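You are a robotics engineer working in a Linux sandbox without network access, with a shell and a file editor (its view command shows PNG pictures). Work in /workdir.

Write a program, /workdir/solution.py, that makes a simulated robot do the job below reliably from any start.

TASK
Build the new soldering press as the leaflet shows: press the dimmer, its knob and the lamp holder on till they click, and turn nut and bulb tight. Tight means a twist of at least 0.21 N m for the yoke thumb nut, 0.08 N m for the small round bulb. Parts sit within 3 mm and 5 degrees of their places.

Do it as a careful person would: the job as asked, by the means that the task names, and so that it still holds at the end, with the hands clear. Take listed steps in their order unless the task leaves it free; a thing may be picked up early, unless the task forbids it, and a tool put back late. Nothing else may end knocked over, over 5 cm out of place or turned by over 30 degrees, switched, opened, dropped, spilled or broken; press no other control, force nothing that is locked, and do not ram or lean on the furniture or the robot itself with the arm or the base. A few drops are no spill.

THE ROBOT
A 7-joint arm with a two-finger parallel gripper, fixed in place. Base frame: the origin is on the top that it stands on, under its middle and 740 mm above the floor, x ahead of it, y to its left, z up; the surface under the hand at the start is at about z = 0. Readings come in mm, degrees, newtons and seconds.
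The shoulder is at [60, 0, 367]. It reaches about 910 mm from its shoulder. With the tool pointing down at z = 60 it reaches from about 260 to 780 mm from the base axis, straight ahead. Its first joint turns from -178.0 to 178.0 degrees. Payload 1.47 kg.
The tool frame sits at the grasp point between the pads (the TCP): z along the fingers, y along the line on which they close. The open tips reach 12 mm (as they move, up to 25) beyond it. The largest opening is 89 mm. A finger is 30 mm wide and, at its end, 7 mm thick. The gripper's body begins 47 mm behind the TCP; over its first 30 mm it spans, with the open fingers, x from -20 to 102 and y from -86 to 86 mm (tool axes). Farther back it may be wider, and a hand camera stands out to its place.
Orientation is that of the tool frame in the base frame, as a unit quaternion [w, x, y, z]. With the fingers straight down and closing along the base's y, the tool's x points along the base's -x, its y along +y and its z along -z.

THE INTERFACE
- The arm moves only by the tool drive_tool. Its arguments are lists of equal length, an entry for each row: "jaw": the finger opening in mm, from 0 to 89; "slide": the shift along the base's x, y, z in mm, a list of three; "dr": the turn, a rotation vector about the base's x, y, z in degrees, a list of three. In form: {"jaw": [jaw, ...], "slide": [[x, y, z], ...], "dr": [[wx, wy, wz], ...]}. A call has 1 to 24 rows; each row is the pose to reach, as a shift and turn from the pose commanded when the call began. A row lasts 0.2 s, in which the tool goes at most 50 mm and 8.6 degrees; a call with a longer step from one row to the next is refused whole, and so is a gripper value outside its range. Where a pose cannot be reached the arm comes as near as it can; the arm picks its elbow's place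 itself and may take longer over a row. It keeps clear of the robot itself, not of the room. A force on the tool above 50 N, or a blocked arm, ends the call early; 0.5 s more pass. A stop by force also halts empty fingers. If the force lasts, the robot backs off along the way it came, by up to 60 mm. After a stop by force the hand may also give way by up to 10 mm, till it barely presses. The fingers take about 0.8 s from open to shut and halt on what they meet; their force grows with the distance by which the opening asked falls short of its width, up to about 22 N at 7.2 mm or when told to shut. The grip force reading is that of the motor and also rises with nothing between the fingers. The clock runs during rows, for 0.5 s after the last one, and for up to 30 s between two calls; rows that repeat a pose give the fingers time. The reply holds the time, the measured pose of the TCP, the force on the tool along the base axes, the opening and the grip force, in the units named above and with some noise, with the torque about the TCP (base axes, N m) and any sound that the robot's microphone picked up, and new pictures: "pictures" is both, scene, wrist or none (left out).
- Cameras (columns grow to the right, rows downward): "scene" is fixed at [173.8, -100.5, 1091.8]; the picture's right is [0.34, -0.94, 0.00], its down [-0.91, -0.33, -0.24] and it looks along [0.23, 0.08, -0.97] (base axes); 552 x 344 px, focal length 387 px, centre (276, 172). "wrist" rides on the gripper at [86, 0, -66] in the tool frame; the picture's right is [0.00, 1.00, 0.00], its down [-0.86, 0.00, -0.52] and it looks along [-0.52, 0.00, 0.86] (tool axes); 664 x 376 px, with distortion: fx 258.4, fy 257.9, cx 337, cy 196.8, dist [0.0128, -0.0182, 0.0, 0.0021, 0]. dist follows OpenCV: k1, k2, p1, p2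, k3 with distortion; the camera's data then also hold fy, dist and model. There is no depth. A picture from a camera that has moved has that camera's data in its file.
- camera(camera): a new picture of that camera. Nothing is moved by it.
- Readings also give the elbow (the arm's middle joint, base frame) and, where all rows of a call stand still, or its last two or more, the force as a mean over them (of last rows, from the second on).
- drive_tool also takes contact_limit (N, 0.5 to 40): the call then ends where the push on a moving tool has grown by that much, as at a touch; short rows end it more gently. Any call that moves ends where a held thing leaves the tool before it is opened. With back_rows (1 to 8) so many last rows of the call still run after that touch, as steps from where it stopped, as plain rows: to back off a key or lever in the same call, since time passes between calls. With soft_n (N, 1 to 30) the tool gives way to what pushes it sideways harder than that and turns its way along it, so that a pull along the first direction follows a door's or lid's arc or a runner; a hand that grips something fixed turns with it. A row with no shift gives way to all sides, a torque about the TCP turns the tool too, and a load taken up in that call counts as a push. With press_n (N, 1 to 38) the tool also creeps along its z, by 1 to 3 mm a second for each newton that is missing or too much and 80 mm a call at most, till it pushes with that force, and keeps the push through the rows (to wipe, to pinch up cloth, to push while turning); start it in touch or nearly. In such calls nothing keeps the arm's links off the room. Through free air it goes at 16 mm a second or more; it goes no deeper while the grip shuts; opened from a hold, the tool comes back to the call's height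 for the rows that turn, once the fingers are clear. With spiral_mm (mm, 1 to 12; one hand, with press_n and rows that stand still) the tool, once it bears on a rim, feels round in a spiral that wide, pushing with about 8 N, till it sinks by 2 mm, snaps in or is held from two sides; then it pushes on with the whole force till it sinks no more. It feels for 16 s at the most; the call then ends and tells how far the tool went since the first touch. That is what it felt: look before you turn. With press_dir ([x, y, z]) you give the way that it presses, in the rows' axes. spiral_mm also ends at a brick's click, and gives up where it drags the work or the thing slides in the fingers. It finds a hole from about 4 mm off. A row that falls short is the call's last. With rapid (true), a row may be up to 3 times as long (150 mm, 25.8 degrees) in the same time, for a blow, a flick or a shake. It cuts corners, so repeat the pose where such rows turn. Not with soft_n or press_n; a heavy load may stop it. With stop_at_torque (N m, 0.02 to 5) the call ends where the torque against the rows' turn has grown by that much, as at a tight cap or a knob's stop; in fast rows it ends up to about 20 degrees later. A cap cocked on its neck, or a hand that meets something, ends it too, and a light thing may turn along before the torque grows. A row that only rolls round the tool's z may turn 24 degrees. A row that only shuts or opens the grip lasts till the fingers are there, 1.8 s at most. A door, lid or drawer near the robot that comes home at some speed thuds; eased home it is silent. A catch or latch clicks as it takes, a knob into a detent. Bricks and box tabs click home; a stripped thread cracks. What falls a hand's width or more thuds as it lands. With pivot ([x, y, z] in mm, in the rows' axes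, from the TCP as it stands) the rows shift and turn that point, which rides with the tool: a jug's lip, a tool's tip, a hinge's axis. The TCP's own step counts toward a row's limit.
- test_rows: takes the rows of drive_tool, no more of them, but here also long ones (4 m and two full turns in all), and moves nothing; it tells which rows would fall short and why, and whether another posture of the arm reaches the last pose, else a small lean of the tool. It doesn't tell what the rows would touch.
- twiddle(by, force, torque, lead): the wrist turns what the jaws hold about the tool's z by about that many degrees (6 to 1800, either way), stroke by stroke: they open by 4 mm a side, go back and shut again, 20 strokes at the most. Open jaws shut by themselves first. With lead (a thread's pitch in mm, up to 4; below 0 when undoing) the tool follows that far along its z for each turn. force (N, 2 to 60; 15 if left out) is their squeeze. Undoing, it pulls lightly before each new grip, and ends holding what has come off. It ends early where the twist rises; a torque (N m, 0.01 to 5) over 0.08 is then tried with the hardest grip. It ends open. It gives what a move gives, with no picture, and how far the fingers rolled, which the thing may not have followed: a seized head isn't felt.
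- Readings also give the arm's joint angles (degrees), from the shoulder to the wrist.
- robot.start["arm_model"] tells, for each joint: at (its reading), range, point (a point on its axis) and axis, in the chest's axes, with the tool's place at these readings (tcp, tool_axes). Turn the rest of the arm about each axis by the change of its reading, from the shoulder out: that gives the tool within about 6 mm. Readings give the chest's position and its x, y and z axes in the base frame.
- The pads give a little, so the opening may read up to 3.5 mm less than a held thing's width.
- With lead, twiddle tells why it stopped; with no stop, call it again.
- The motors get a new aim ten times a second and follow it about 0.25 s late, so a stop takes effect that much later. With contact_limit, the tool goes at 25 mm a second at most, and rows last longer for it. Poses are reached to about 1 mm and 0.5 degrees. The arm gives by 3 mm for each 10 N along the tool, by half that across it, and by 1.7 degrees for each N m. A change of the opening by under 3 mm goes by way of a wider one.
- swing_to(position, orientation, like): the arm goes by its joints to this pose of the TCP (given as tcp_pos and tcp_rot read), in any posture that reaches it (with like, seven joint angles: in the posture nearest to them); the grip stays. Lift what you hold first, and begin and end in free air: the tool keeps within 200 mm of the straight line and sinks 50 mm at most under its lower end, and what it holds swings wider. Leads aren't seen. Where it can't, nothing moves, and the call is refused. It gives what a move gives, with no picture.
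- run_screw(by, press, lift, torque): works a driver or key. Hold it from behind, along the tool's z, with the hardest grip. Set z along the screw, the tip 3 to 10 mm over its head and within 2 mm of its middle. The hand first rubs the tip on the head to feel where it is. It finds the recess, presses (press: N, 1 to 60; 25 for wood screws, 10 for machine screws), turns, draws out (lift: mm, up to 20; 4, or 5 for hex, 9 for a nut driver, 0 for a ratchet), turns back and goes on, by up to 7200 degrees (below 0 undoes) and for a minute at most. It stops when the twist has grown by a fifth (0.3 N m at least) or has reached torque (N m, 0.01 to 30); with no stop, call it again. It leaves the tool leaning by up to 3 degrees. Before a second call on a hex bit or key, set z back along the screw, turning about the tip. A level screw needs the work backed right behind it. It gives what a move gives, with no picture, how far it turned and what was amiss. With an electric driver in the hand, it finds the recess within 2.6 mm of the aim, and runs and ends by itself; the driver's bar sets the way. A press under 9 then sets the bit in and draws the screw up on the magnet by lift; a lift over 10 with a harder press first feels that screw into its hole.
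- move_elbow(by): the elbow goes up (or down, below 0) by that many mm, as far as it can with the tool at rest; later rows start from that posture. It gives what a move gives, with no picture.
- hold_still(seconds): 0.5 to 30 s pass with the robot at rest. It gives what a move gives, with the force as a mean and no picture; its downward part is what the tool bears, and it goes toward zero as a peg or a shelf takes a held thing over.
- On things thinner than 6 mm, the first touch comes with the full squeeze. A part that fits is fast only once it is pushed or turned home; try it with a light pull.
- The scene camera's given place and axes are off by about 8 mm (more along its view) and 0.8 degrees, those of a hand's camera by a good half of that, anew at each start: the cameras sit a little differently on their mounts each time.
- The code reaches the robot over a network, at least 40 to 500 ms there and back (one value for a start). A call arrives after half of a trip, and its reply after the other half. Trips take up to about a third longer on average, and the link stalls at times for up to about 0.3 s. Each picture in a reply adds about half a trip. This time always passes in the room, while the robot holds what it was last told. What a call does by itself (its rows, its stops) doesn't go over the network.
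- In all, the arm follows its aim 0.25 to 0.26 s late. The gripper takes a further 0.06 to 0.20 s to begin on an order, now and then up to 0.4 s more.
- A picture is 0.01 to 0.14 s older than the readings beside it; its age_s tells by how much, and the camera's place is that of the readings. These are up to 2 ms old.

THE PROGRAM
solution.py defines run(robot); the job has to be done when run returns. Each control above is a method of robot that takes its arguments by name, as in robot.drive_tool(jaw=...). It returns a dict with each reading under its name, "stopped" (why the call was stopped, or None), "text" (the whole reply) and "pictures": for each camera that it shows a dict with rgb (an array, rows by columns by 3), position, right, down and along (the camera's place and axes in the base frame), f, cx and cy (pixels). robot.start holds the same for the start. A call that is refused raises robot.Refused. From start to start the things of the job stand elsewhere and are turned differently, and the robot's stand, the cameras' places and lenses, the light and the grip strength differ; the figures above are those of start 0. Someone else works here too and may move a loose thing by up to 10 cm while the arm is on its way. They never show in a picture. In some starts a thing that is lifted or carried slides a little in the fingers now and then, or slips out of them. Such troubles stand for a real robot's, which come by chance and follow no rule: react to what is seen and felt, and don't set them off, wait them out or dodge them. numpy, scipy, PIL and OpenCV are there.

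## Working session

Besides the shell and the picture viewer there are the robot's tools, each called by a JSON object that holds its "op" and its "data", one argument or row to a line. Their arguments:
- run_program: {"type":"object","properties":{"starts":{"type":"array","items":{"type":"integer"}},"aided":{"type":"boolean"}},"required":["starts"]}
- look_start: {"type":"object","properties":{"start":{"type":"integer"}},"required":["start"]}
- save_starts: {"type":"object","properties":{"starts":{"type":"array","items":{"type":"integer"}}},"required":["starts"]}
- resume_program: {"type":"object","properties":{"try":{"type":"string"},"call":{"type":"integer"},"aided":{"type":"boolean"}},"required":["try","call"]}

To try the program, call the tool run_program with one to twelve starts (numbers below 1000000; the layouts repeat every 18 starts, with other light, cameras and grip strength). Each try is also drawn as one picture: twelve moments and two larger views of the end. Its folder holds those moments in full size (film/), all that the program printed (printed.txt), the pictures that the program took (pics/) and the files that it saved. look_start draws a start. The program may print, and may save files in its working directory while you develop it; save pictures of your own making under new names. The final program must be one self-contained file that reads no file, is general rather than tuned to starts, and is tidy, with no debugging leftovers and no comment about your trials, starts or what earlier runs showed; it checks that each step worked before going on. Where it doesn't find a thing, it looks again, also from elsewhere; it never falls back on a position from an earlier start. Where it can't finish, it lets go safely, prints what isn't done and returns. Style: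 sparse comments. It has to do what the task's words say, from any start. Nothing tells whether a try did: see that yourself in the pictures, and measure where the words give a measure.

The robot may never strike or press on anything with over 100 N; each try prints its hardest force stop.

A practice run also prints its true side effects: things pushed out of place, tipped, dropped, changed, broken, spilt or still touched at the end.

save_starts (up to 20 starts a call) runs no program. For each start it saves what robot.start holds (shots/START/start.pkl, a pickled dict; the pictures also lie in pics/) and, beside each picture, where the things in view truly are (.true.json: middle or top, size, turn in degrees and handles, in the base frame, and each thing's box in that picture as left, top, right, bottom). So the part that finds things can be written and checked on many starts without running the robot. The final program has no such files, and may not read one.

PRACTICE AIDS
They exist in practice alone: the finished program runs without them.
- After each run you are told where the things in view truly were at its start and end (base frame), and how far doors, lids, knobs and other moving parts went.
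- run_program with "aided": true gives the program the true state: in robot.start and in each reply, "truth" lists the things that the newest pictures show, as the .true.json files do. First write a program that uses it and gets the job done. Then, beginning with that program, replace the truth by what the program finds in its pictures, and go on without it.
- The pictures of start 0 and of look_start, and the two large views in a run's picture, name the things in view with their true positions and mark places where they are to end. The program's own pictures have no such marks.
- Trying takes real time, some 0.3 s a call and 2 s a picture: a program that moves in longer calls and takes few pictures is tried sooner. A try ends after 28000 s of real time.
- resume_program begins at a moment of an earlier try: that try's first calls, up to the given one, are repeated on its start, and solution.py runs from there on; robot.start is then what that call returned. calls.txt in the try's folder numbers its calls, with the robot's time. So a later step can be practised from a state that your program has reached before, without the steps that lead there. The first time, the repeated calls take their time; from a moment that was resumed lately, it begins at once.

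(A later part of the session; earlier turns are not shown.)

```bash
cd /workdir; cat src/40_kinematics.py src/45_fitting.py src/47_search.py
```

```text
# ---------------------------------------------------------------- the arm's shape

SHOULDER = np.array([60.0, 0, 367])
LINKS = {2: (52.5, 0, 293), 3: (-77.5, 0, 342.5), 5: (-76, 0, 246.8)}
JOINT_LOW = np.array([-170, -110, -170, 32, -170, -88, -168.0])
JOINT_HIGH = np.array([170, 112, 170, 176, 170, 170, 168.0])
ROBOT = [block((-140, 140), (-132, 220), (66, 102)), post(115, (0, 70)), post(70, (100, 430), 60, 0),
         post(45, (100, 1400), -102, 170)]
CAMERA = frame(Y, unit([-0.856, 0, -0.517]), unit([-0.517, 0, 0.856]), (86.4, 0, -66.2))


def chain(q):
    """Joint frames, joint places and tool poses for rows of joint angles."""
    q = np.radians(np.atleast_2d(q))
    n = len(q)
    R, p = np.tile(np.eye(3), (n, 1, 1)), np.tile(SHOULDER, (n, 1))
    frames, places = [], []
    for i in range(7):
        a, b = (2, 0) if i % 2 else (0, 1)
        c, s = np.cos(q[:, i, None]), np.sin(q[:, i, None])
        R, old = R.copy(), R
        R[:, :, a] = c * old[:, :, a] + s * old[:, :, b]
        R[:, :, b] = c * old[:, :, b] - s * old[:, :, a]
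        frames.append(R)
        places.append(p)
        if i in LINKS:
            p = p + R @ np.array(LINKS[i], float)
    tool = np.tile(np.eye(4), (n, 1, 1))
    tool[:, :3, :3], tool[:, :3, 3] = R * [-1, -1, 1], p
    return frames, places, tool


def first_guess(T):
    z = T[:, :3, 2]
    w = T[:, :3, 3] - 246.8 * z - SHOULDER
    out = unit(w * [1, 1, 0])
    side = np.cross(Z, out)
    x6 = unit(np.cross(side, z))
    w = w + 76 * x6
    a, b = 297.7, 351.2
    d = np.clip(np.linalg.norm(w, axis=1), 100, 640)
    bend = np.arccos((d * d - a * a - b * b) / (2 * a * b))
    lean = np.arctan2((w * out).sum(1), w[:, 2]) - np.arctan2(b * np.sin(bend), a + b * np.cos(bend))
    q = np.zeros((len(T), 7))
    q[:, 0] = np.degrees(np.arctan2(out[:, 1], out[:, 0]))
    q[:, 1] = np.degrees(lean) - 10.2
    q[:, 3] = np.degrees(bend) + 22.9
    q[:, 5] = np.degrees(np.arctan2((z * out).sum(1), z[:, 2])) % 360 - q[:, 1] - q[:, 3]
    x7 = -T[:, :3, 0]
    q[:, 6] = np.degrees(np.arctan2((x7 * np.cross(z, x6)).sum(1), (x7 * x6).sum(1)))
    return q


def solve(T, seed=None, rounds=16):
    """Joint angles with the elbow up for each pose, and how much room is left to the joints' limits."""
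    T = np.asarray(T).reshape(-1, 4, 4)
    q = first_guess(T) if seed is None else np.broadcast_to(seed, (len(T), 7)).copy()
    for k in range(rounds + 1):
        frames, places, tool = chain(q)
        e = np.hstack([(T[:, :3, 3] - tool[:, :3, 3]) / 300,
                       0.5 * np.cross(tool[:, :3, :3], T[:, :3, :3], axis=1).sum(2)])
        if k == rounds:
            break
        axes = np.stack([R[:, :, 1 if i % 2 else 2] for i, R in enumerate(frames)], 1)
        arms = tool[:, None, :3, 3] - np.stack(places, 1)
        J = np.concatenate([np.cross(axes, arms) / 300, axes], 2)
        pull = -np.radians(q) * [0, 0, 0.4, 0, 0.12, 0, 0] * (k < rounds - 4)
        rest = e - np.einsum('nij,ni->nj', J, pull)
        step = pull + (J @ np.linalg.solve(J.transpose(0, 2, 1) @ J + 4e-4 * np.eye(6), rest[..., None]))[..., 0]
        q = q + np.degrees(step) / np.maximum(1, np.abs(step).max(1, keepdims=True) / 0.4)
    room = np.minimum(q - JOINT_LOW, JOINT_HIGH - q).min(1)
    facing = (tool[:, :3, :3] * T[:, :3, :3]).sum((1, 2)) > 2.9
    return q, np.where((np.abs(e).max(1) < 0.004) & facing, room, -99.0)


def tip_reach(opening):
    return np.interp(opening, [0, 10, 20, 35, 50, 70, 89], [24.8, 25.3, 25.3, 24.7, 22.9, 18.8, 12.4])


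def balls(xs, ys, zs, r):
    return [(x, y, z, r) for x in xs for y in ys for z in zs]


def hand_balls(opening):
    """Spheres that fill the fingers and the hand, in tool axes."""
    y, z = opening / 2, tip_reach(opening)
    finger = (balls((-12, -6, 0, 6, 12), [y + 3.5], (z - 3.2, z - 9, z - 15), 3.7)
              + balls((-15, 15), (y + 1, y + 6), [z - 0.5], 0.5)
              + balls((-10, 0, 10), [y + 6.5], (z - 22, z - 30, z - 38), 7)
              + balls((-7, 7), [y + 13], [z - 50], 11)
              + balls((-4, 4), [y + 21], [z - 67], 13)
              + balls([0], [np.interp(opening, [0, 89], [43, 74])], [np.interp(opening, [0, 89], [-58, -80])], 14))
    finger = np.array(finger)
    body = (balls((-10, 10), (-36, -18, 0, 18, 36), [-61], 15)
            + balls([0], (-24, 0, 24), [-84], 28) + balls([0], (-18, 18), [-115], 34)
            + balls([0], [0], (-150, -180), 46) + balls([0], (-42, 42), [-172], 14)
            + balls([-44], (-8, 8), (-95, -112, -130), 15)
            + [(90, 0, -78, 23), (66, 0, -104, 11), (48, 0, -118, 12)])
    return np.vstack([finger, finger * [1, -1, 1, 1], body])


def arm_balls(q):
    """Spheres along the forearm and the wrist, for rows of joint angles."""
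    frames, places, _ = chain(q)
    spots = [(3, (0, 0, 0), 62), (3, (-60, 0, 50), 56), (3, (-77, 0, 110), 52), (3, (-77, 0, 160), 52),
             (4, (0, 0, -130), 58), (4, (0, 0, -70), 66), (4, (0, 45, 0), 46), (4, (0, -45, 0), 46),
             (5, (0, 0, 0), 50), (5, (-76, 0, 0), 50), (5, (-76, 0, 45), 46), (5, (-38, 0, 20), 48)]
    return np.stack([np.column_stack([places[j] + frames[j] @ np.array(p, float), np.full(len(places[j]), r)])
                     for j, p, r in spots], 1)


def placed(T, spheres):
    """The spheres as seen from outside, for each of the poses."""
    T = np.asarray(T).reshape(-1, 4, 4)
    centres = spheres[:, :3] @ T[:, :3, :3].transpose(0, 2, 1) + T[:, None, :3, 3]
    return np.concatenate([centres, np.broadcast_to(spheres[:, 3:], centres.shape[:2] + (1,))], 2)


def clearance(spheres, blocks):
    """Least distance of each set of spheres from the blocks: (pose, half sizes, round or not)."""
    best = np.full(len(spheres), 60.0)
    if not len(spheres):
        return best
    flat = spheres.reshape(-1, 4).astype(np.float32)
    owner = np.repeat(np.arange(len(spheres)), spheres.shape[1])
    low, high = (flat[:, :3] - flat[:, 3:] - 25).T.copy(), (flat[:, :3] + flat[:, 3:] + 25).T.copy()
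    for T, half, is_round in blocks:
        span = np.abs(T[:3, :3]) @ half
        a, b = T[:3, 3] - span, T[:3, 3] + span
        near = np.flatnonzero((low[2] < b[2]) & (low[0] < b[0]) & (high[0] > a[0])
                              & (low[1] < b[1]) & (high[1] > a[1]))
        if not len(near):
            continue
        d = np.abs((flat[near, :3] - T[:3, 3]) @ T[:3, :3])
        d = np.column_stack([np.hypot(d[:, 0], d[:, 1]), d[:, 2]]) - half[1:] if is_round else d - half
        dist = np.linalg.norm(np.maximum(d, 0), axis=1) + np.minimum(d.max(1), 0) - flat[near, 3]
        np.minimum.at(best, owner[near], dist)
    return best


def camera_pose(target, direction, distance, roll=0.0):
    """Tool pose whose camera sees the target in the middle; at roll 0 the picture's top is away from the robot."""
    along = unit(direction)
    out = unit((np.asarray(target) - SHOULDER) * [1, 1, 0])
    right = unit(np.cross(along, apply(turn(Z, roll), out)))
    return frame(right, np.cross(along, right), along, target - distance * along) @ inv(CAMERA)


# ---------------------------------------------------------------- fitting shapes to pictures

def finger_blocks(opening):
    y, z = opening / 2, tip_reach(opening)
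    one = [((-16.5, 16.5), (y - 0.6, y + 8), (z - 18, z + 1.2)), ((-17, 17), (y - 0.6, y + 15), (z - 45, z - 15)),
           ((-20, 20), (y - 1, y + 26), (z - 60, z - 38)), ((-20, 20), (y - 6, y + 44), (z - 100, z - 54))]
    return [block(x, sorted(side * np.array(ys)), zs) for x, ys, zs in one for side in (-1, 1)]


def likeness(rgb, colour):
    """How well pixels match a colour, from 0 to 1, whatever the shade or the glare."""
    def hue(c):
        r, g, b = np.moveaxis(np.log(c + 25), -1, 0)
        return (r - g) / 0.085, (b - g) / 0.13, (r + g) / 0.6

    seen = hue(np.asarray(rgb, np.float32))
    misses = [sum((a - b) ** 2 for a, b in zip(seen, hue(np.hypot(colour, glare, dtype=np.float32))))
              for glare in (0, 45, 75)]
    return np.exp(-0.5 * np.min(misses, 0))


class Lens:
    """Corrections to a camera's given place and to its colours."""

    def __init__(self):
        self.mount, self.drift, self.gain = np.eye(4), np.eye(4), np.ones(3, np.float32)
        self.pairs = [np.eye(3, 7)]

    def compare(self, place, tool):
        """Learns how far, along the base's axes, the given places lie off those that the arm's readings imply."""
        self.pairs.append(np.column_stack([tool[:3, :3], np.eye(3), place - (tool @ CAMERA)[:3, 3]]))
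        rows = np.vstack(self.pairs)
        self.drift = shift(-np.linalg.lstsq(rows[:, :6], rows[:, 6], rcond=None)[0][3:])


class View:
    def __init__(self, picture, lens, tool=None, opening=89.0):
        self.rgb = picture['rgb']
        self.given = frame(picture['right'], picture['down'], picture['along'], picture['position'])
        self.lens = lens
        self.focus = np.array([picture['f'], picture.get('fy', picture['f'])])
        self.centre = np.array([picture['cx'], picture['cy']]) - 0.5
        self.dist = picture.get('dist', np.zeros(5))
        self.size = np.array(self.rgb.shape[1::-1])
        self.tool = tool
        self.fingers = [] if tool is None else moved(tool, finger_blocks(opening))
        self.tone = cv2.GaussianBlur(np.sqrt(self.rgb.astype(np.float32) + 6) * 16, (0, 0), 0.6)

    @property
    def camera(self):
        return self.lens.drift @ self.given @ self.lens.mount

    @property
    def eye(self):
        return self.camera[:3, 3]

    def project(self, points):
        p = apply(inv(self.camera), points)
        depth = np.maximum(p[..., 2], 1)
        x, y = np.clip(p[..., 0] / depth, -2, 2), np.clip(p[..., 1] / depth, -2, 2)
        k1, k2, p1, p2, k3 = self.dist
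        r2 = x * x + y * y
        s = np.minimum(r2, 2.6)
        g = 1 + s * (k1 + s * (k2 + s * k3))
        bent = np.stack([x * g + 2 * p1 * x * y + p2 * (r2 + 2 * x * x),
                         y * g + 2 * p2 * x * y + p1 * (r2 + 2 * y * y)], -1)
        return self.centre + self.focus * bent

    def inside(self, pixels, margin=3):
        return ((pixels > margin) & (pixels < self.size - 1 - margin)).all(-1)

    def sample(self, image, pixels):
        return cv2.remap(image, pixels.astype(np.float32), None, cv2.INTER_LINEAR, borderMode=cv2.BORDER_REPLICATE)

    def on_plane(self, pixels, height):
        flat = (np.asarray(pixels, float) - self.centre) / self.focus
        rays = np.concatenate([flat, np.ones(flat.shape[:-1] + (1,))], -1) @ self.camera[:3, :3].T
        return self.eye + rays * (height - self.eye[2]) / np.minimum(rays[..., 2:], -1e-3)

    def open_sight(self, screens):
        """1 where neither the fingers nor the screens are in the picture."""
        mask = np.ones(self.rgb.shape[:2], np.float32)
        for T, half, _ in self.fingers + list(screens):
            corners = apply(T, CORNERS * half)
            ahead = apply(inv(self.camera), corners)[:, 2] > 5
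            if ahead.sum() > 2:
                cv2.fillConvexPoly(mask, cv2.convexHull(self.project(corners[ahead]).astype(np.int32)), 0)
        return mask

    def visible(self, shape, T, screens=()):
        points, across, shown = shape.contour(apply(inv(T), self.eye))
        points, across = apply(T, points), across @ T[:3, :3].T
        shown &= self.inside(self.project(points))
        own = moved(T, shape.blocks, -0.25)
        shown[shown] = ~hidden(points[shown], self.eye, own + self.fingers + list(screens))
        return points[shown], across[shown], shown

    def colours(self, shape, T, screens=()):
        """The colours seen on the shape's upward faces, and those it is painted with."""
        points, normals = apply(T, shape.spots[:, :3]), shape.spots[:, 3:6] @ T[:3, :3].T
        shown = (normals[:, 2] > (0.5 if shape.cover == 1 else -1)) & self.inside(self.project(points))
        shown &= (normals * unit(self.eye - points)).sum(1) > 0.35
        shown[shown] = ~hidden((points + normals)[shown], self.eye,
                               moved(T, shape.blocks) + self.fingers + list(screens))
        columns, rows = np.round(self.project(points[shown])).astype(int).T
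        return self.rgb[rows, columns] * self.lens.gain, shape.spots[shown, 6:]

    def edges_near(self, points, across, reach):
        """Offsets (px) and strengths of the edges found across each point, and how the offset moves with it."""
        pixels = self.project(points)
        slope = np.stack([self.project(points + 0.1 * e) - pixels for e in np.eye(3)], 2) * 10
        along = unit(np.einsum('nij,nj->ni', slope, np.cross(across, unit(self.eye - points))))
        normal = along[:, ::-1] * (1, -1)
        offsets = np.arange(-reach - 1.5, reach + 1.6, 0.5)
        track = pixels[:, None] + offsets[:, None] * normal[:, None]
        left, middle, right = (self.sample(self.tone, track + s * along[:, None]) for s in (-1.2, 0, 1.2))
        mean = (left + middle + right) / 3
        step = np.linalg.norm(mean[:, 2:] - mean[:, :-2], axis=2)
        sideways = np.linalg.norm(left - right, axis=2)[:, 1:-1] / 2.4
        a, b, c = step[:, :-2], step[:, 1:-1], step[:, 2:]
        peak = (b >= a) & (b > c)
        where = offsets[2:-2] + 0.25 * (a - c) / np.minimum(a - 2 * b + c, -1e-6) * peak
        clean = np.maximum(b - 2 * sideways[:, 1:-1], 0)
        strength = peak * clean ** 2 / (clean ** 2 + 25) * (0.5 + 0.5 * b / (step.max(1, keepdims=True) + 1e-6))
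        return where, strength, np.einsum('ni,nij->nj', normal, slope)


def pulls(where, strength, offset, width):
    """Each point's distance to its likeliest edge, and the trust in it."""
    miss = where - offset[:, None]
    weight = strength * np.exp(-0.5 * (miss / width) ** 2)
    total = weight.sum(1)
    return (weight * miss).sum(1) / (total + 1e-9), weight.max(1) * np.minimum(total / (total + 0.02), 1)


class Fit:
    def __init__(self, pose, support, count, spread):
        self.pose, self.support, self.count, self.spread = pose, support, count, spread


def fit(shape, start, views, slack, screens=(), axes=np.eye(4), pivot=None, widths=(4, 2, 1, 0.6)):
    """The pose near the start at which the shape's edges lie on the pictures' edges.

    slack holds the expected errors of the start: three shifts and three turns along the given axes.
    """
    pivot = apply(start, shape.creases[:, :3].mean(0)) if pivot is None else pivot
    basis = np.kron(np.eye(2), axes[:3, :3]) * np.multiply(slack, [1, 1, 1] + [np.pi / 180] * 3)
    x, T = np.zeros(6), start
    for width in widths:
        rows, found = [], []
        for view in views:
            points, across, _ = view.visible(shape, T, screens)
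            if len(points) > 3:
                where, strength, slope = view.edges_near(points, across, np.ceil(2.2 * width))
                rows.append(np.hstack([slope, np.cross(points - pivot - basis[:3] @ x, slope)]) @ basis)
                found.append((where, strength))
        if not rows:
            return Fit(start, 0.0, 0, np.array(slack, float))
        J, dx = np.vstack(rows), np.zeros(6)
        where, strength = (np.vstack(column) for column in zip(*found))
        for _ in range(6):
            miss, trust = pulls(where, strength, J @ dx, width)
            W = J.T * trust / (0.6 + 0.35 * width) ** 2
            H = W @ J + np.eye(6)
            dx = dx + np.linalg.solve(H, W @ miss - x - dx)
        x = x + dx
        twist = basis @ x
        T = shift(twist[:3]) @ about(pivot, turn(np.degrees(twist[3:]))) @ start
    trust = pulls(where, strength, J @ dx, 0.8)[1]
    return Fit(T, trust.mean(), len(trust), np.sqrt(np.diag(np.linalg.inv(H))) * slack)


def colour_match(shape, T, views, screens=()):
    seen, painted = (np.vstack(column) for column in zip(*(view.colours(shape, T, screens) for view in views)))
    coats = [(painted == colour).all(1) for colour in np.unique(painted, axis=0)]
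    shares = [likeness(seen[coat], painted[coat][0]).mean() for coat in coats]
    trust = min(1, len(seen) / 10)
    return trust * np.average(shares, weights=np.sqrt(np.sum(coats, 1))) + 0.5 * (1 - trust) if coats else 0.5


def calibrate(things, views, lens, widths):
    """Fits the camera's mount together with the places of things that stand on the bench."""
    poses = [T for _, T in things]
    slack = np.array([5, 5, 10, 0.015, 0.015, 0.015] + [30, 30, 0.5, 0.2] * len(things))
    x = np.zeros(len(slack))
    for width in widths:
        rows, found = [], []
        for view in views:
            for k, ((shape, _), T) in enumerate(zip(things, poses)):
                others = sum((moved(P, s.blocks) for (s, _), P in zip(things, poses) if P is not T), [])
                points, across, _ = view.visible(shape, T, others)
                if len(points) > 3:
                    where, strength, slope = view.edges_near(points, across, np.ceil(2.2 * width))
                    R = view.camera[:3, :3]
                    J = np.zeros((len(points), len(slack)))
                    J[:, :6] = -np.hstack([slope @ R, np.cross(points - view.eye, slope) @ R])
                    J[:, 6 + 4 * k:10 + 4 * k] = np.column_stack([slope, np.cross(points - T[:3, 3], slope)[:, 2]])
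                    rows.append(J * slack)
                    found.append((where, strength))
        J, dx = np.vstack(rows), np.zeros(len(slack))
        where, strength = (np.vstack(column) for column in zip(*found))
        for _ in range(6):
            miss, trust = pulls(where, strength, J @ dx, width)
            W = J.T * trust / (0.6 + 0.35 * width) ** 2
            dx = dx + np.linalg.solve(W @ J + np.eye(len(slack)), W @ miss - x - dx)
        x, step = x + dx, dx * slack
        lens.mount = lens.mount @ shift(step[:3]) @ turn(np.degrees(step[3:6]))
        poses = [shift(s[:3]) @ T @ turn(Z, np.degrees(s[3])) for s, T in zip(step[6:].reshape(-1, 4), poses)]
    return poses, pulls(where, strength, J @ dx, 0.8)[1].mean()


# ---------------------------------------------------------------- searching the bench

def thinned(rows, count):
    return rows[np.linspace(0, len(rows) - 1, min(len(rows), count)).astype(int)]


class Chart:
    """The edges and colours that several views show, laid flat at any height over a stretch of the bench."""
    MARGIN = 70

    def __init__(self, views, T, half, cell=2.0, screens=(), rise=4.0):
        self.views, self.T, self.step = views, T, np.array([cell, cell, rise])
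        xs, ys = (np.arange(-h, h + 0.1, cell) for h in half)
        self.grid = np.stack(np.broadcast_arrays(xs, ys[:, None], 0.0), -1)
        self.images = [np.dstack([cv2.GaussianBlur(view.tone, (0, 0), 0.4 * cell * view.focus[0] / view.eye[2]),
                                  view.open_sight(screens)]) for view in views]
        self.maps = {}

    def lay(self, level):
        points = apply(self.T, self.grid + level * self.step * Z).astype(np.float32)
        sums, total = np.zeros(points.shape[:2] + (5,), np.float32), 1e-4
        for view, image in zip(self.views, self.images):
            flat = cv2.remap(image, view.project(points).astype(np.float32), None, cv2.INTER_LINEAR)
            sight = view.eye.astype(np.float32) - points
            weight = cv2.erode(flat[..., 3], None) * (sight[..., 2] ** 2 / (sight * sight).sum(2)) ** 2
            gx, gy = (cv2.Sobel(flat[..., :3], -1, i, 1 - i, scale=1 / 8) for i in (1, 0))
            a, b = (gx * gx - gy * gy).sum(2), 2 * (gx * gy).sum(2)
            size = np.hypot(a, b) + 40
            rgb = np.maximum((flat[..., :3] / 16) ** 2 - 6, 0) * view.lens.gain
            sums += np.dstack([a / size, b / size, rgb]) * weight[..., None]
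            total = total + weight
        self.maps[level, 'rgb'] = sums[..., 2:] / total[..., None]
        for k in (0, 1):
            self.maps[level, k] = np.pad(sums[..., k] / (total + 0.15), self.MARGIN)

    def map(self, level, key):
        """Edges by twice their bearing (key 0 and 1), or the likeness to a colour."""
        if (level, 'rgb') not in self.maps:
            self.lay(level)
        if (level, key) not in self.maps:
            self.maps[level, key] = np.pad(likeness(self.maps[level, 'rgb'], key), self.MARGIN)
        return self.maps[level, key]

    def search(self, shape, rest, yaws, count=4, apart=12.0):
        """The poses in which the shape, seen from above, fits best."""
        h, w = self.grid.shape[:2]
        best, which = np.full((h, w), -1, np.float32), np.zeros((h, w))
        eye = apply(inv(rest), 1e5 * Z)
        points, across, shown = shape.contour(eye)
        shown[shown] = ~hidden(points[shown], eye, moved(np.eye(4), shape.blocks, -0.25))
        edges = thinned(np.hstack([points, across])[shown], 120)
        spots = shape.spots[shape.spots[:, 3:6] @ rest[2, :3] > 0.5]
        spots = thinned(spots[~hidden(spots[:, :3] + spots[:, 3:6], eye, shape.blocks)], 24)
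        for yaw in yaws:
            T = turn(Z, yaw) @ rest
            normals = edges[:, 3:] @ T[:3, :3].T
            twice = 2 * np.arctan2(normals[:, 1], normals[:, 0])
            keys = [0] * len(edges) + [1] * len(edges) + [tuple(colour) for colour in spots[:, 6:]]
            shares = np.concatenate([np.cos(twice) / len(edges), np.sin(twice) / len(edges),
                                     np.full(len(spots), 0.5 / max(len(spots), 1))])
            cells = np.round(apply(T, np.vstack([edges[:, :3], edges[:, :3], spots[:, :3]])) / self.step).astype(int)
            score = np.zeros((h, w), np.float32)
            for (i, j, level), key, share in zip(cells + (self.MARGIN, self.MARGIN, 0), keys, shares):
                cv2.scaleAdd(self.map(level, key)[j:j + h, i:i + w], share, score, score)
            which[score > best] = yaw
            np.maximum(best, score, best)
        found = []
        for _ in range(count):
            j, i = np.unravel_index(best.argmax(), best.shape)
            found.append((best[j, i], self.T @ shift(self.grid[j, i]) @ turn(Z, which[j, i]) @ rest))
            cv2.circle(best, (int(i), int(j)), int(apart / self.step[0]), -1, -1)
        return found
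```

```bash
cd /workdir; cat dev/lib.py dev/show.sh dev/sub.py dev/exp4.py; ls runs | tail -30
```

```text
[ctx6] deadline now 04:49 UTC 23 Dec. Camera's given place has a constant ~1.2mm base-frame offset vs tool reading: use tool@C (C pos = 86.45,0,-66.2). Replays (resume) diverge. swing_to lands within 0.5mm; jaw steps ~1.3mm
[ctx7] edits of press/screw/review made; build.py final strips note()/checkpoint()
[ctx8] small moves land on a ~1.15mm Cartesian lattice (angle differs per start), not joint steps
import sys,glob,pickle,time,json,os
for _f in sorted(glob.glob('/workdir/src/*.py')): exec(compile(open(_f).read(),_f,'exec'))
np.set_printoptions(precision=2,suppress=True,linewidth=170)
def rundir(run): return '/workdir/runs/%03d_start%d'%run
def load_log(run):
    log=pickle.load(open(rundir(run)+'/log.pkl','rb'))
    for n,kw,r in log:
        if isinstance(r,dict):
            for p in (r.get('pictures') or {}).values(): p['rgb']=cv2.imdecode(p['rgb'],-1)
    return log
def log_views(log,mount):
    out=[]; last=None
    for i,(n,kw,r) in enumerate(log):
        if not isinstance(r,dict): continue
        if 'tcp_pos' in r: last=r
        if 'wrist' in (r.get('pictures') or {}):
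            v=View(r['pictures']['wrist'],mount,tool_pose(last),last['opening']); v.call=i; out.append(v)
    return out
def gam(im,g=.7): return (255*(im/255.)**g).astype(np.uint8)
def draw(view,items,size=400,screens=(),span=None,text=None,centre=None):
    P=[view.visible(s,T,screens)[0] for s,T in items]; U=view.project(np.vstack(P))
    if not len(U) and centre is None: return np.zeros((size,size,3),np.uint8)
    c=(U.max(0)+U.min(0))/2 if centre is None else view.project(centre); k=size/(span or ((U.max(0)-U.min(0)).max()+16))
    M=np.array([[k,0,size/2-k*c[0]],[0,k,size/2-k*c[1]]])
    im=cv2.warpAffine(gam(view.rgb),M,(size,size),flags=cv2.INTER_CUBIC)
    for u in U@M[:,:2].T+M[:,2]: cv2.circle(im,tuple(int(a*8) for a in u),7,(0,255,255),-1,cv2.LINE_AA,3)
    if text: cv2.putText(im,text,(3,14),0,.45,(255,255,0),1)
    return im
def overlay(view,items,text=None,k=1):
    im=cv2.resize(gam(view.rgb),None,fx=k,fy=k,interpolation=cv2.INTER_CUBIC)
    for s,T in items:
        for u in view.project(view.visible(s,T)[0]): cv2.circle(im,tuple(int(((a+.5)*k-.5)*8) for a in u),5,(0,255,255),-1,cv2.LINE_AA,3)
    if text: cv2.putText(im,text,(5,20),0,.7,(255,255,0),2)
    return im
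def sheet(ims,name='v/a.png',n=4):
    ims=list(ims)
    while len(ims)%n: ims.append(ims[0]*0)
    cv2.imwrite('/workdir/'+name,np.vstack([np.hstack(ims[k:k+n]) for k in range(0,len(ims),n)])[:,:,::-1])
SURVEYS=[(8,s) for s in range(11)]+[(9,12),(9,14),(9,17)]
def survey(run):
    log=load_log(run); B,mount=pickle.load(open(rundir(run)+'/cal.pkl','rb'))
    lens=Lens(); lens.mount=mount; V=log_views(log,lens)[1:]; truth={}; lens.gain=(YELLOW/np.median(np.vstack([v.colours(base_shape(),B)[0] for v in V]),0)).astype(np.float32)
    for n,kw,r in log:
        if isinstance(r,dict):
            for t in r.get('truth') or []:
                truth.setdefault((t['name'],round(t['centre'][0]/8),round(t['centre'][1]/8)),t)
    return V,B,list(truth.values())
def mosaic(V,T,xr,yr,z=0,cell=2,grid=100,screens=()):
    g=np.stack(np.broadcast_arrays(np.arange(*xr,cell),np.arange(yr[1],yr[0],-cell)[:,None],float(z)),-1); P=apply(T,g)
    acc=0;W=1e-9
    for v in V:
        u=v.project(P).astype(np.float32); w=cv2.remap(v.open_sight(screens),u,None,1)*np.maximum(unit(v.eye-P)[...,2],0)**30
        acc=acc+v.sample(v.rgb,u)*w[...,None]; W=W+w
    im=gam(acc/W[...,None])
    for x in range(-1000,1001,grid):
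        i=int((x-xr[0])/cell); j=int((yr[1]-x)/cell)
        cv2.line(im,(i,0),(i,8),(0,0,255)); cv2.putText(im,str(x),(i-10,20),0,.35,(0,0,255)); cv2.line(im,(0,j),(8,j),(0,0,255)); cv2.putText(im,str(x),(10,j+4),0,.35,(0,0,255))
        for y in range(-1000,1001,grid): cv2.circle(im,(i,int((yr[1]-y)/cell)),1,(0,0,255),-1)
    return im
NAMES={'pegged anvil':'anvil','plug nest':'nest','dimmer unit':'dimmer','heat knob':'knob','yoke thumb nut':'nut','pine carriage':'carriage','top yoke':'yoke','heat guard':'guard','plug-in lamp holder':'holder','small round bulb':'bulb','guide rod':'rod','nylon spacer':'spacer','return spring':'spring','press iron':'iron'}
def truth_pose(t):
    n=NAMES[t['name']]
    return shift(t['centre'])@turn(Z,t['yaw'])@shift(0,{'carriage':28,'yoke':-23.5}.get(n,0),-t['size'][2]/2)
exec('def fitdims'+open('/workdir/dev/measure.py').read().split('def fitdims')[1])
def side(v,T,w,z0,z1,k=4,step=10):
    P,axis=T[:3,3],T[:3,2]
    d=unit(P+axis*(z0+z1)/2-v.eye); u=unit(np.cross(d,axis))
    g=np.stack(np.meshgrid(np.arange(-w,w,1/k),np.arange(z1,z0,-1/k)),-1); Q=P+g[...,:1]*u+g[...,1:]*axis
    im=gam(v.sample(v.rgb,v.project(Q)),.6)
    for z in range(int(np.ceil(z0/step))*step,int(z1),step):
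        y=int((z1-z)*k); cv2.line(im,(0,y),(8,y),(0,255,255),1); cv2.putText(im,str(z),(10,y+4),0,.35,(0,255,255),1)
    for x in range(-20,21,5): cv2.line(im,(int((x+w)*k),0),(int((x+w)*k),12 if x%10==0 else 6),(0,255,255),1)
    return im
def note(*a): pass
def keep(*a,**k): pass
class FakeRobot:
    start=dict(tcp_rot=[0,0,1,0],tcp_pos=[400,0,300],ft_force=[0,0,0])
class Run:
    """A logged run: r.view(call), r.world(call) -> Builder as it was when that picture was taken."""
    def __init__(s,n,start):
        s.log=load_log((n,start)); s.marks=pickle.load(open(rundir((n,start))+'/marks.pkl','rb')); s.start=start
        s.states={m['call']:m['state'] for m in s.marks if m['kind']=='picture'}
        s.lens=Lens(); last=s.states[max(s.states)]; s.lens.mount,s.lens.gain=last['mount'],last['gain']
        s.views={v.call:v for v in log_views(s.log,s.lens)}
        for v in s.views.values(): s.lens.compare(v.given[:3,3],v.tool)
        s.fix=np.eye(4) if 'drift' in last else s.lens.drift
    def world(s,call):
        st=s.states[min(c for c in s.states if c>=call)] if call<=max(s.states) else s.states[max(s.states)]; b=Builder(FakeRobot); b.lens=s.lens
        b.zones,b.aim,b.jaw,b.done,b.width,b.grasp=(st[k] for k in('zones','aim','jaw','done','width','grasp')); b.held=b.things.get(st['held'])
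        for n,(p,T) in st['things'].items(): b.things[n].parent,b.things[n].local=b.things.get(p),(T if p or T is None else s.fix@T)
        b.reading=[r for n,k,r in s.log[:call+1] if isinstance(r,dict) and 'tcp_pos' in r][-1]
        return b
    def truth(s,call,name):
        return [t for t in s.log[call][2].get('truth') or [] if NAMES.get(t['name'])==name.split()[-1]]
    def calls(s,a,b):
        for i in range(a,b):
            n,kw,r=s.log[i]
            k={x:(y if x not in('slide','dr','jaw') else np.round(y[-1],1)) for x,y in kw.items()}
            if not isinstance(r,dict): print(i,n,k,r); continue
            if 'tcp_pos' not in r: print(i,n); continue
            print(i,n,len(kw.get('jaw',[])),*['%s=%s'%x for x in k.items() if x[0] not in('position','orientation','like')],'->',r['t'],r['tcp_pos'],r.get('mean force') or r['ft_force'],r['opening'],r.get('heard',''),(r['stopped'] or '')[:40])
#!/bin/bash
# show.sh RUN START [grep -v pattern]
sed -E "s/[\"']stopped in row [0-9]*: the force on the tool changed[^]]*/TOUCH/; s/'mean force: [^']*',? ?//; s/stopped in row [0-9]*: //; s/; the commanded pose is now the measured one//; s/the tool went since the first touch/went/; s/np.float64//g" runs/$(printf %03d $1)_start$2/notes.txt | grep -v "${3:-XXXX}" | cut -c1-${4:-190}
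def sub(path, *pairs):
    path='/workdir/'+path; s=open(path).read()
    for a,b in pairs:
        assert s.count(a)==1,(path,a,s.count(a))
        s=s.replace(a,b)
    open(path,'w').write(s)
def cut(path,a,b,new):
    path='/workdir/'+path; s=open(path).read(); i=s.index(a); j=s.index(b,i) if b else len(s)
    open(path,'w').write(s[:i]+new+s[j:])
def run(robot):
    b = Builder(robot); restore(b); rng = np.random.default_rng(1); rec = []
    b.raise_by(20)
    p = b.tool[:3, 3].copy(); p[:2] = unit(p[:2] - (60, 0)) * 480 + (60, 0); p[2] = 340
    T0 = frame(Y, X, -Z, p); T0 = T0 @ turn(Z, -first_guess(T0[None])[0, 6]); q0 = solve(T0)[0][0]
    def sw(tag, d, a=0):
        G = shift(d) @ T0 @ turn(Z, a); b.swing(G, q0 + np.eye(7)[6] * a); log(tag, G); return G
    def log(tag, G):
        rec.append((tag, b.tool[:3, 3] - G[:3, 3], rotvec(b.tool @ inv(G)), b.joints, b.reading['t']))
    r = lambda: rng.uniform(-0.6, 0.6, 3) * (1, 1, 0)
    sw('first', 0 * Z)
    for h in (2.5, 12):
        for k in range(9): d = r(); sw('up%g' % h, d + h * Z); sw('down%g' % h, d)
    for a in (8, 30, 70):
        for k in range(7): d = r(); sw('fwd%d' % a, d, a); sw('back%d' % a, d)
    for k in range(8):
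        G = sw('pre', r() + 6 * Z); b.aim = G
        b.rows([shift(-1.3 * (i + 1) * Z) @ G for i in range(5)], contact_limit=3.5); log('rows down', b.aim)
    for k in range(8):
        G = sw('pre2', r(), -30); b.aim = G
        b.rows([G @ turn(Z, 10 * (i + 1)) for i in range(6)], contact_limit=30); log('rows roll', b.aim)
    for k in range(3): b.rows([b.aim] * 2, contact_limit=30); log('still', b.aim)
    for k in range(6):
        G = sw('pre3', r(), 20 * (k % 2)); b.aim = G
        b.rows([G] * 2, 60 + 10 * (k % 2), contact_limit=30); log('jaw', G)
    _pickle.dump(rec, open('rec.pkl', 'wb'))
011_start0
011_start14
011_start17
011_start6
011_start7
012_start7
013_start7
014_start7
015_start7
016_start7
017_start7
018_start7
019_start0
019_start10
019_start12
019_start14
019_start3
019_start7
020_start7
021_start0
021_start10
021_start12
021_start14
021_start3
021_start7
022_start12
022_start3
022_start7
023_start12
023_start7
```

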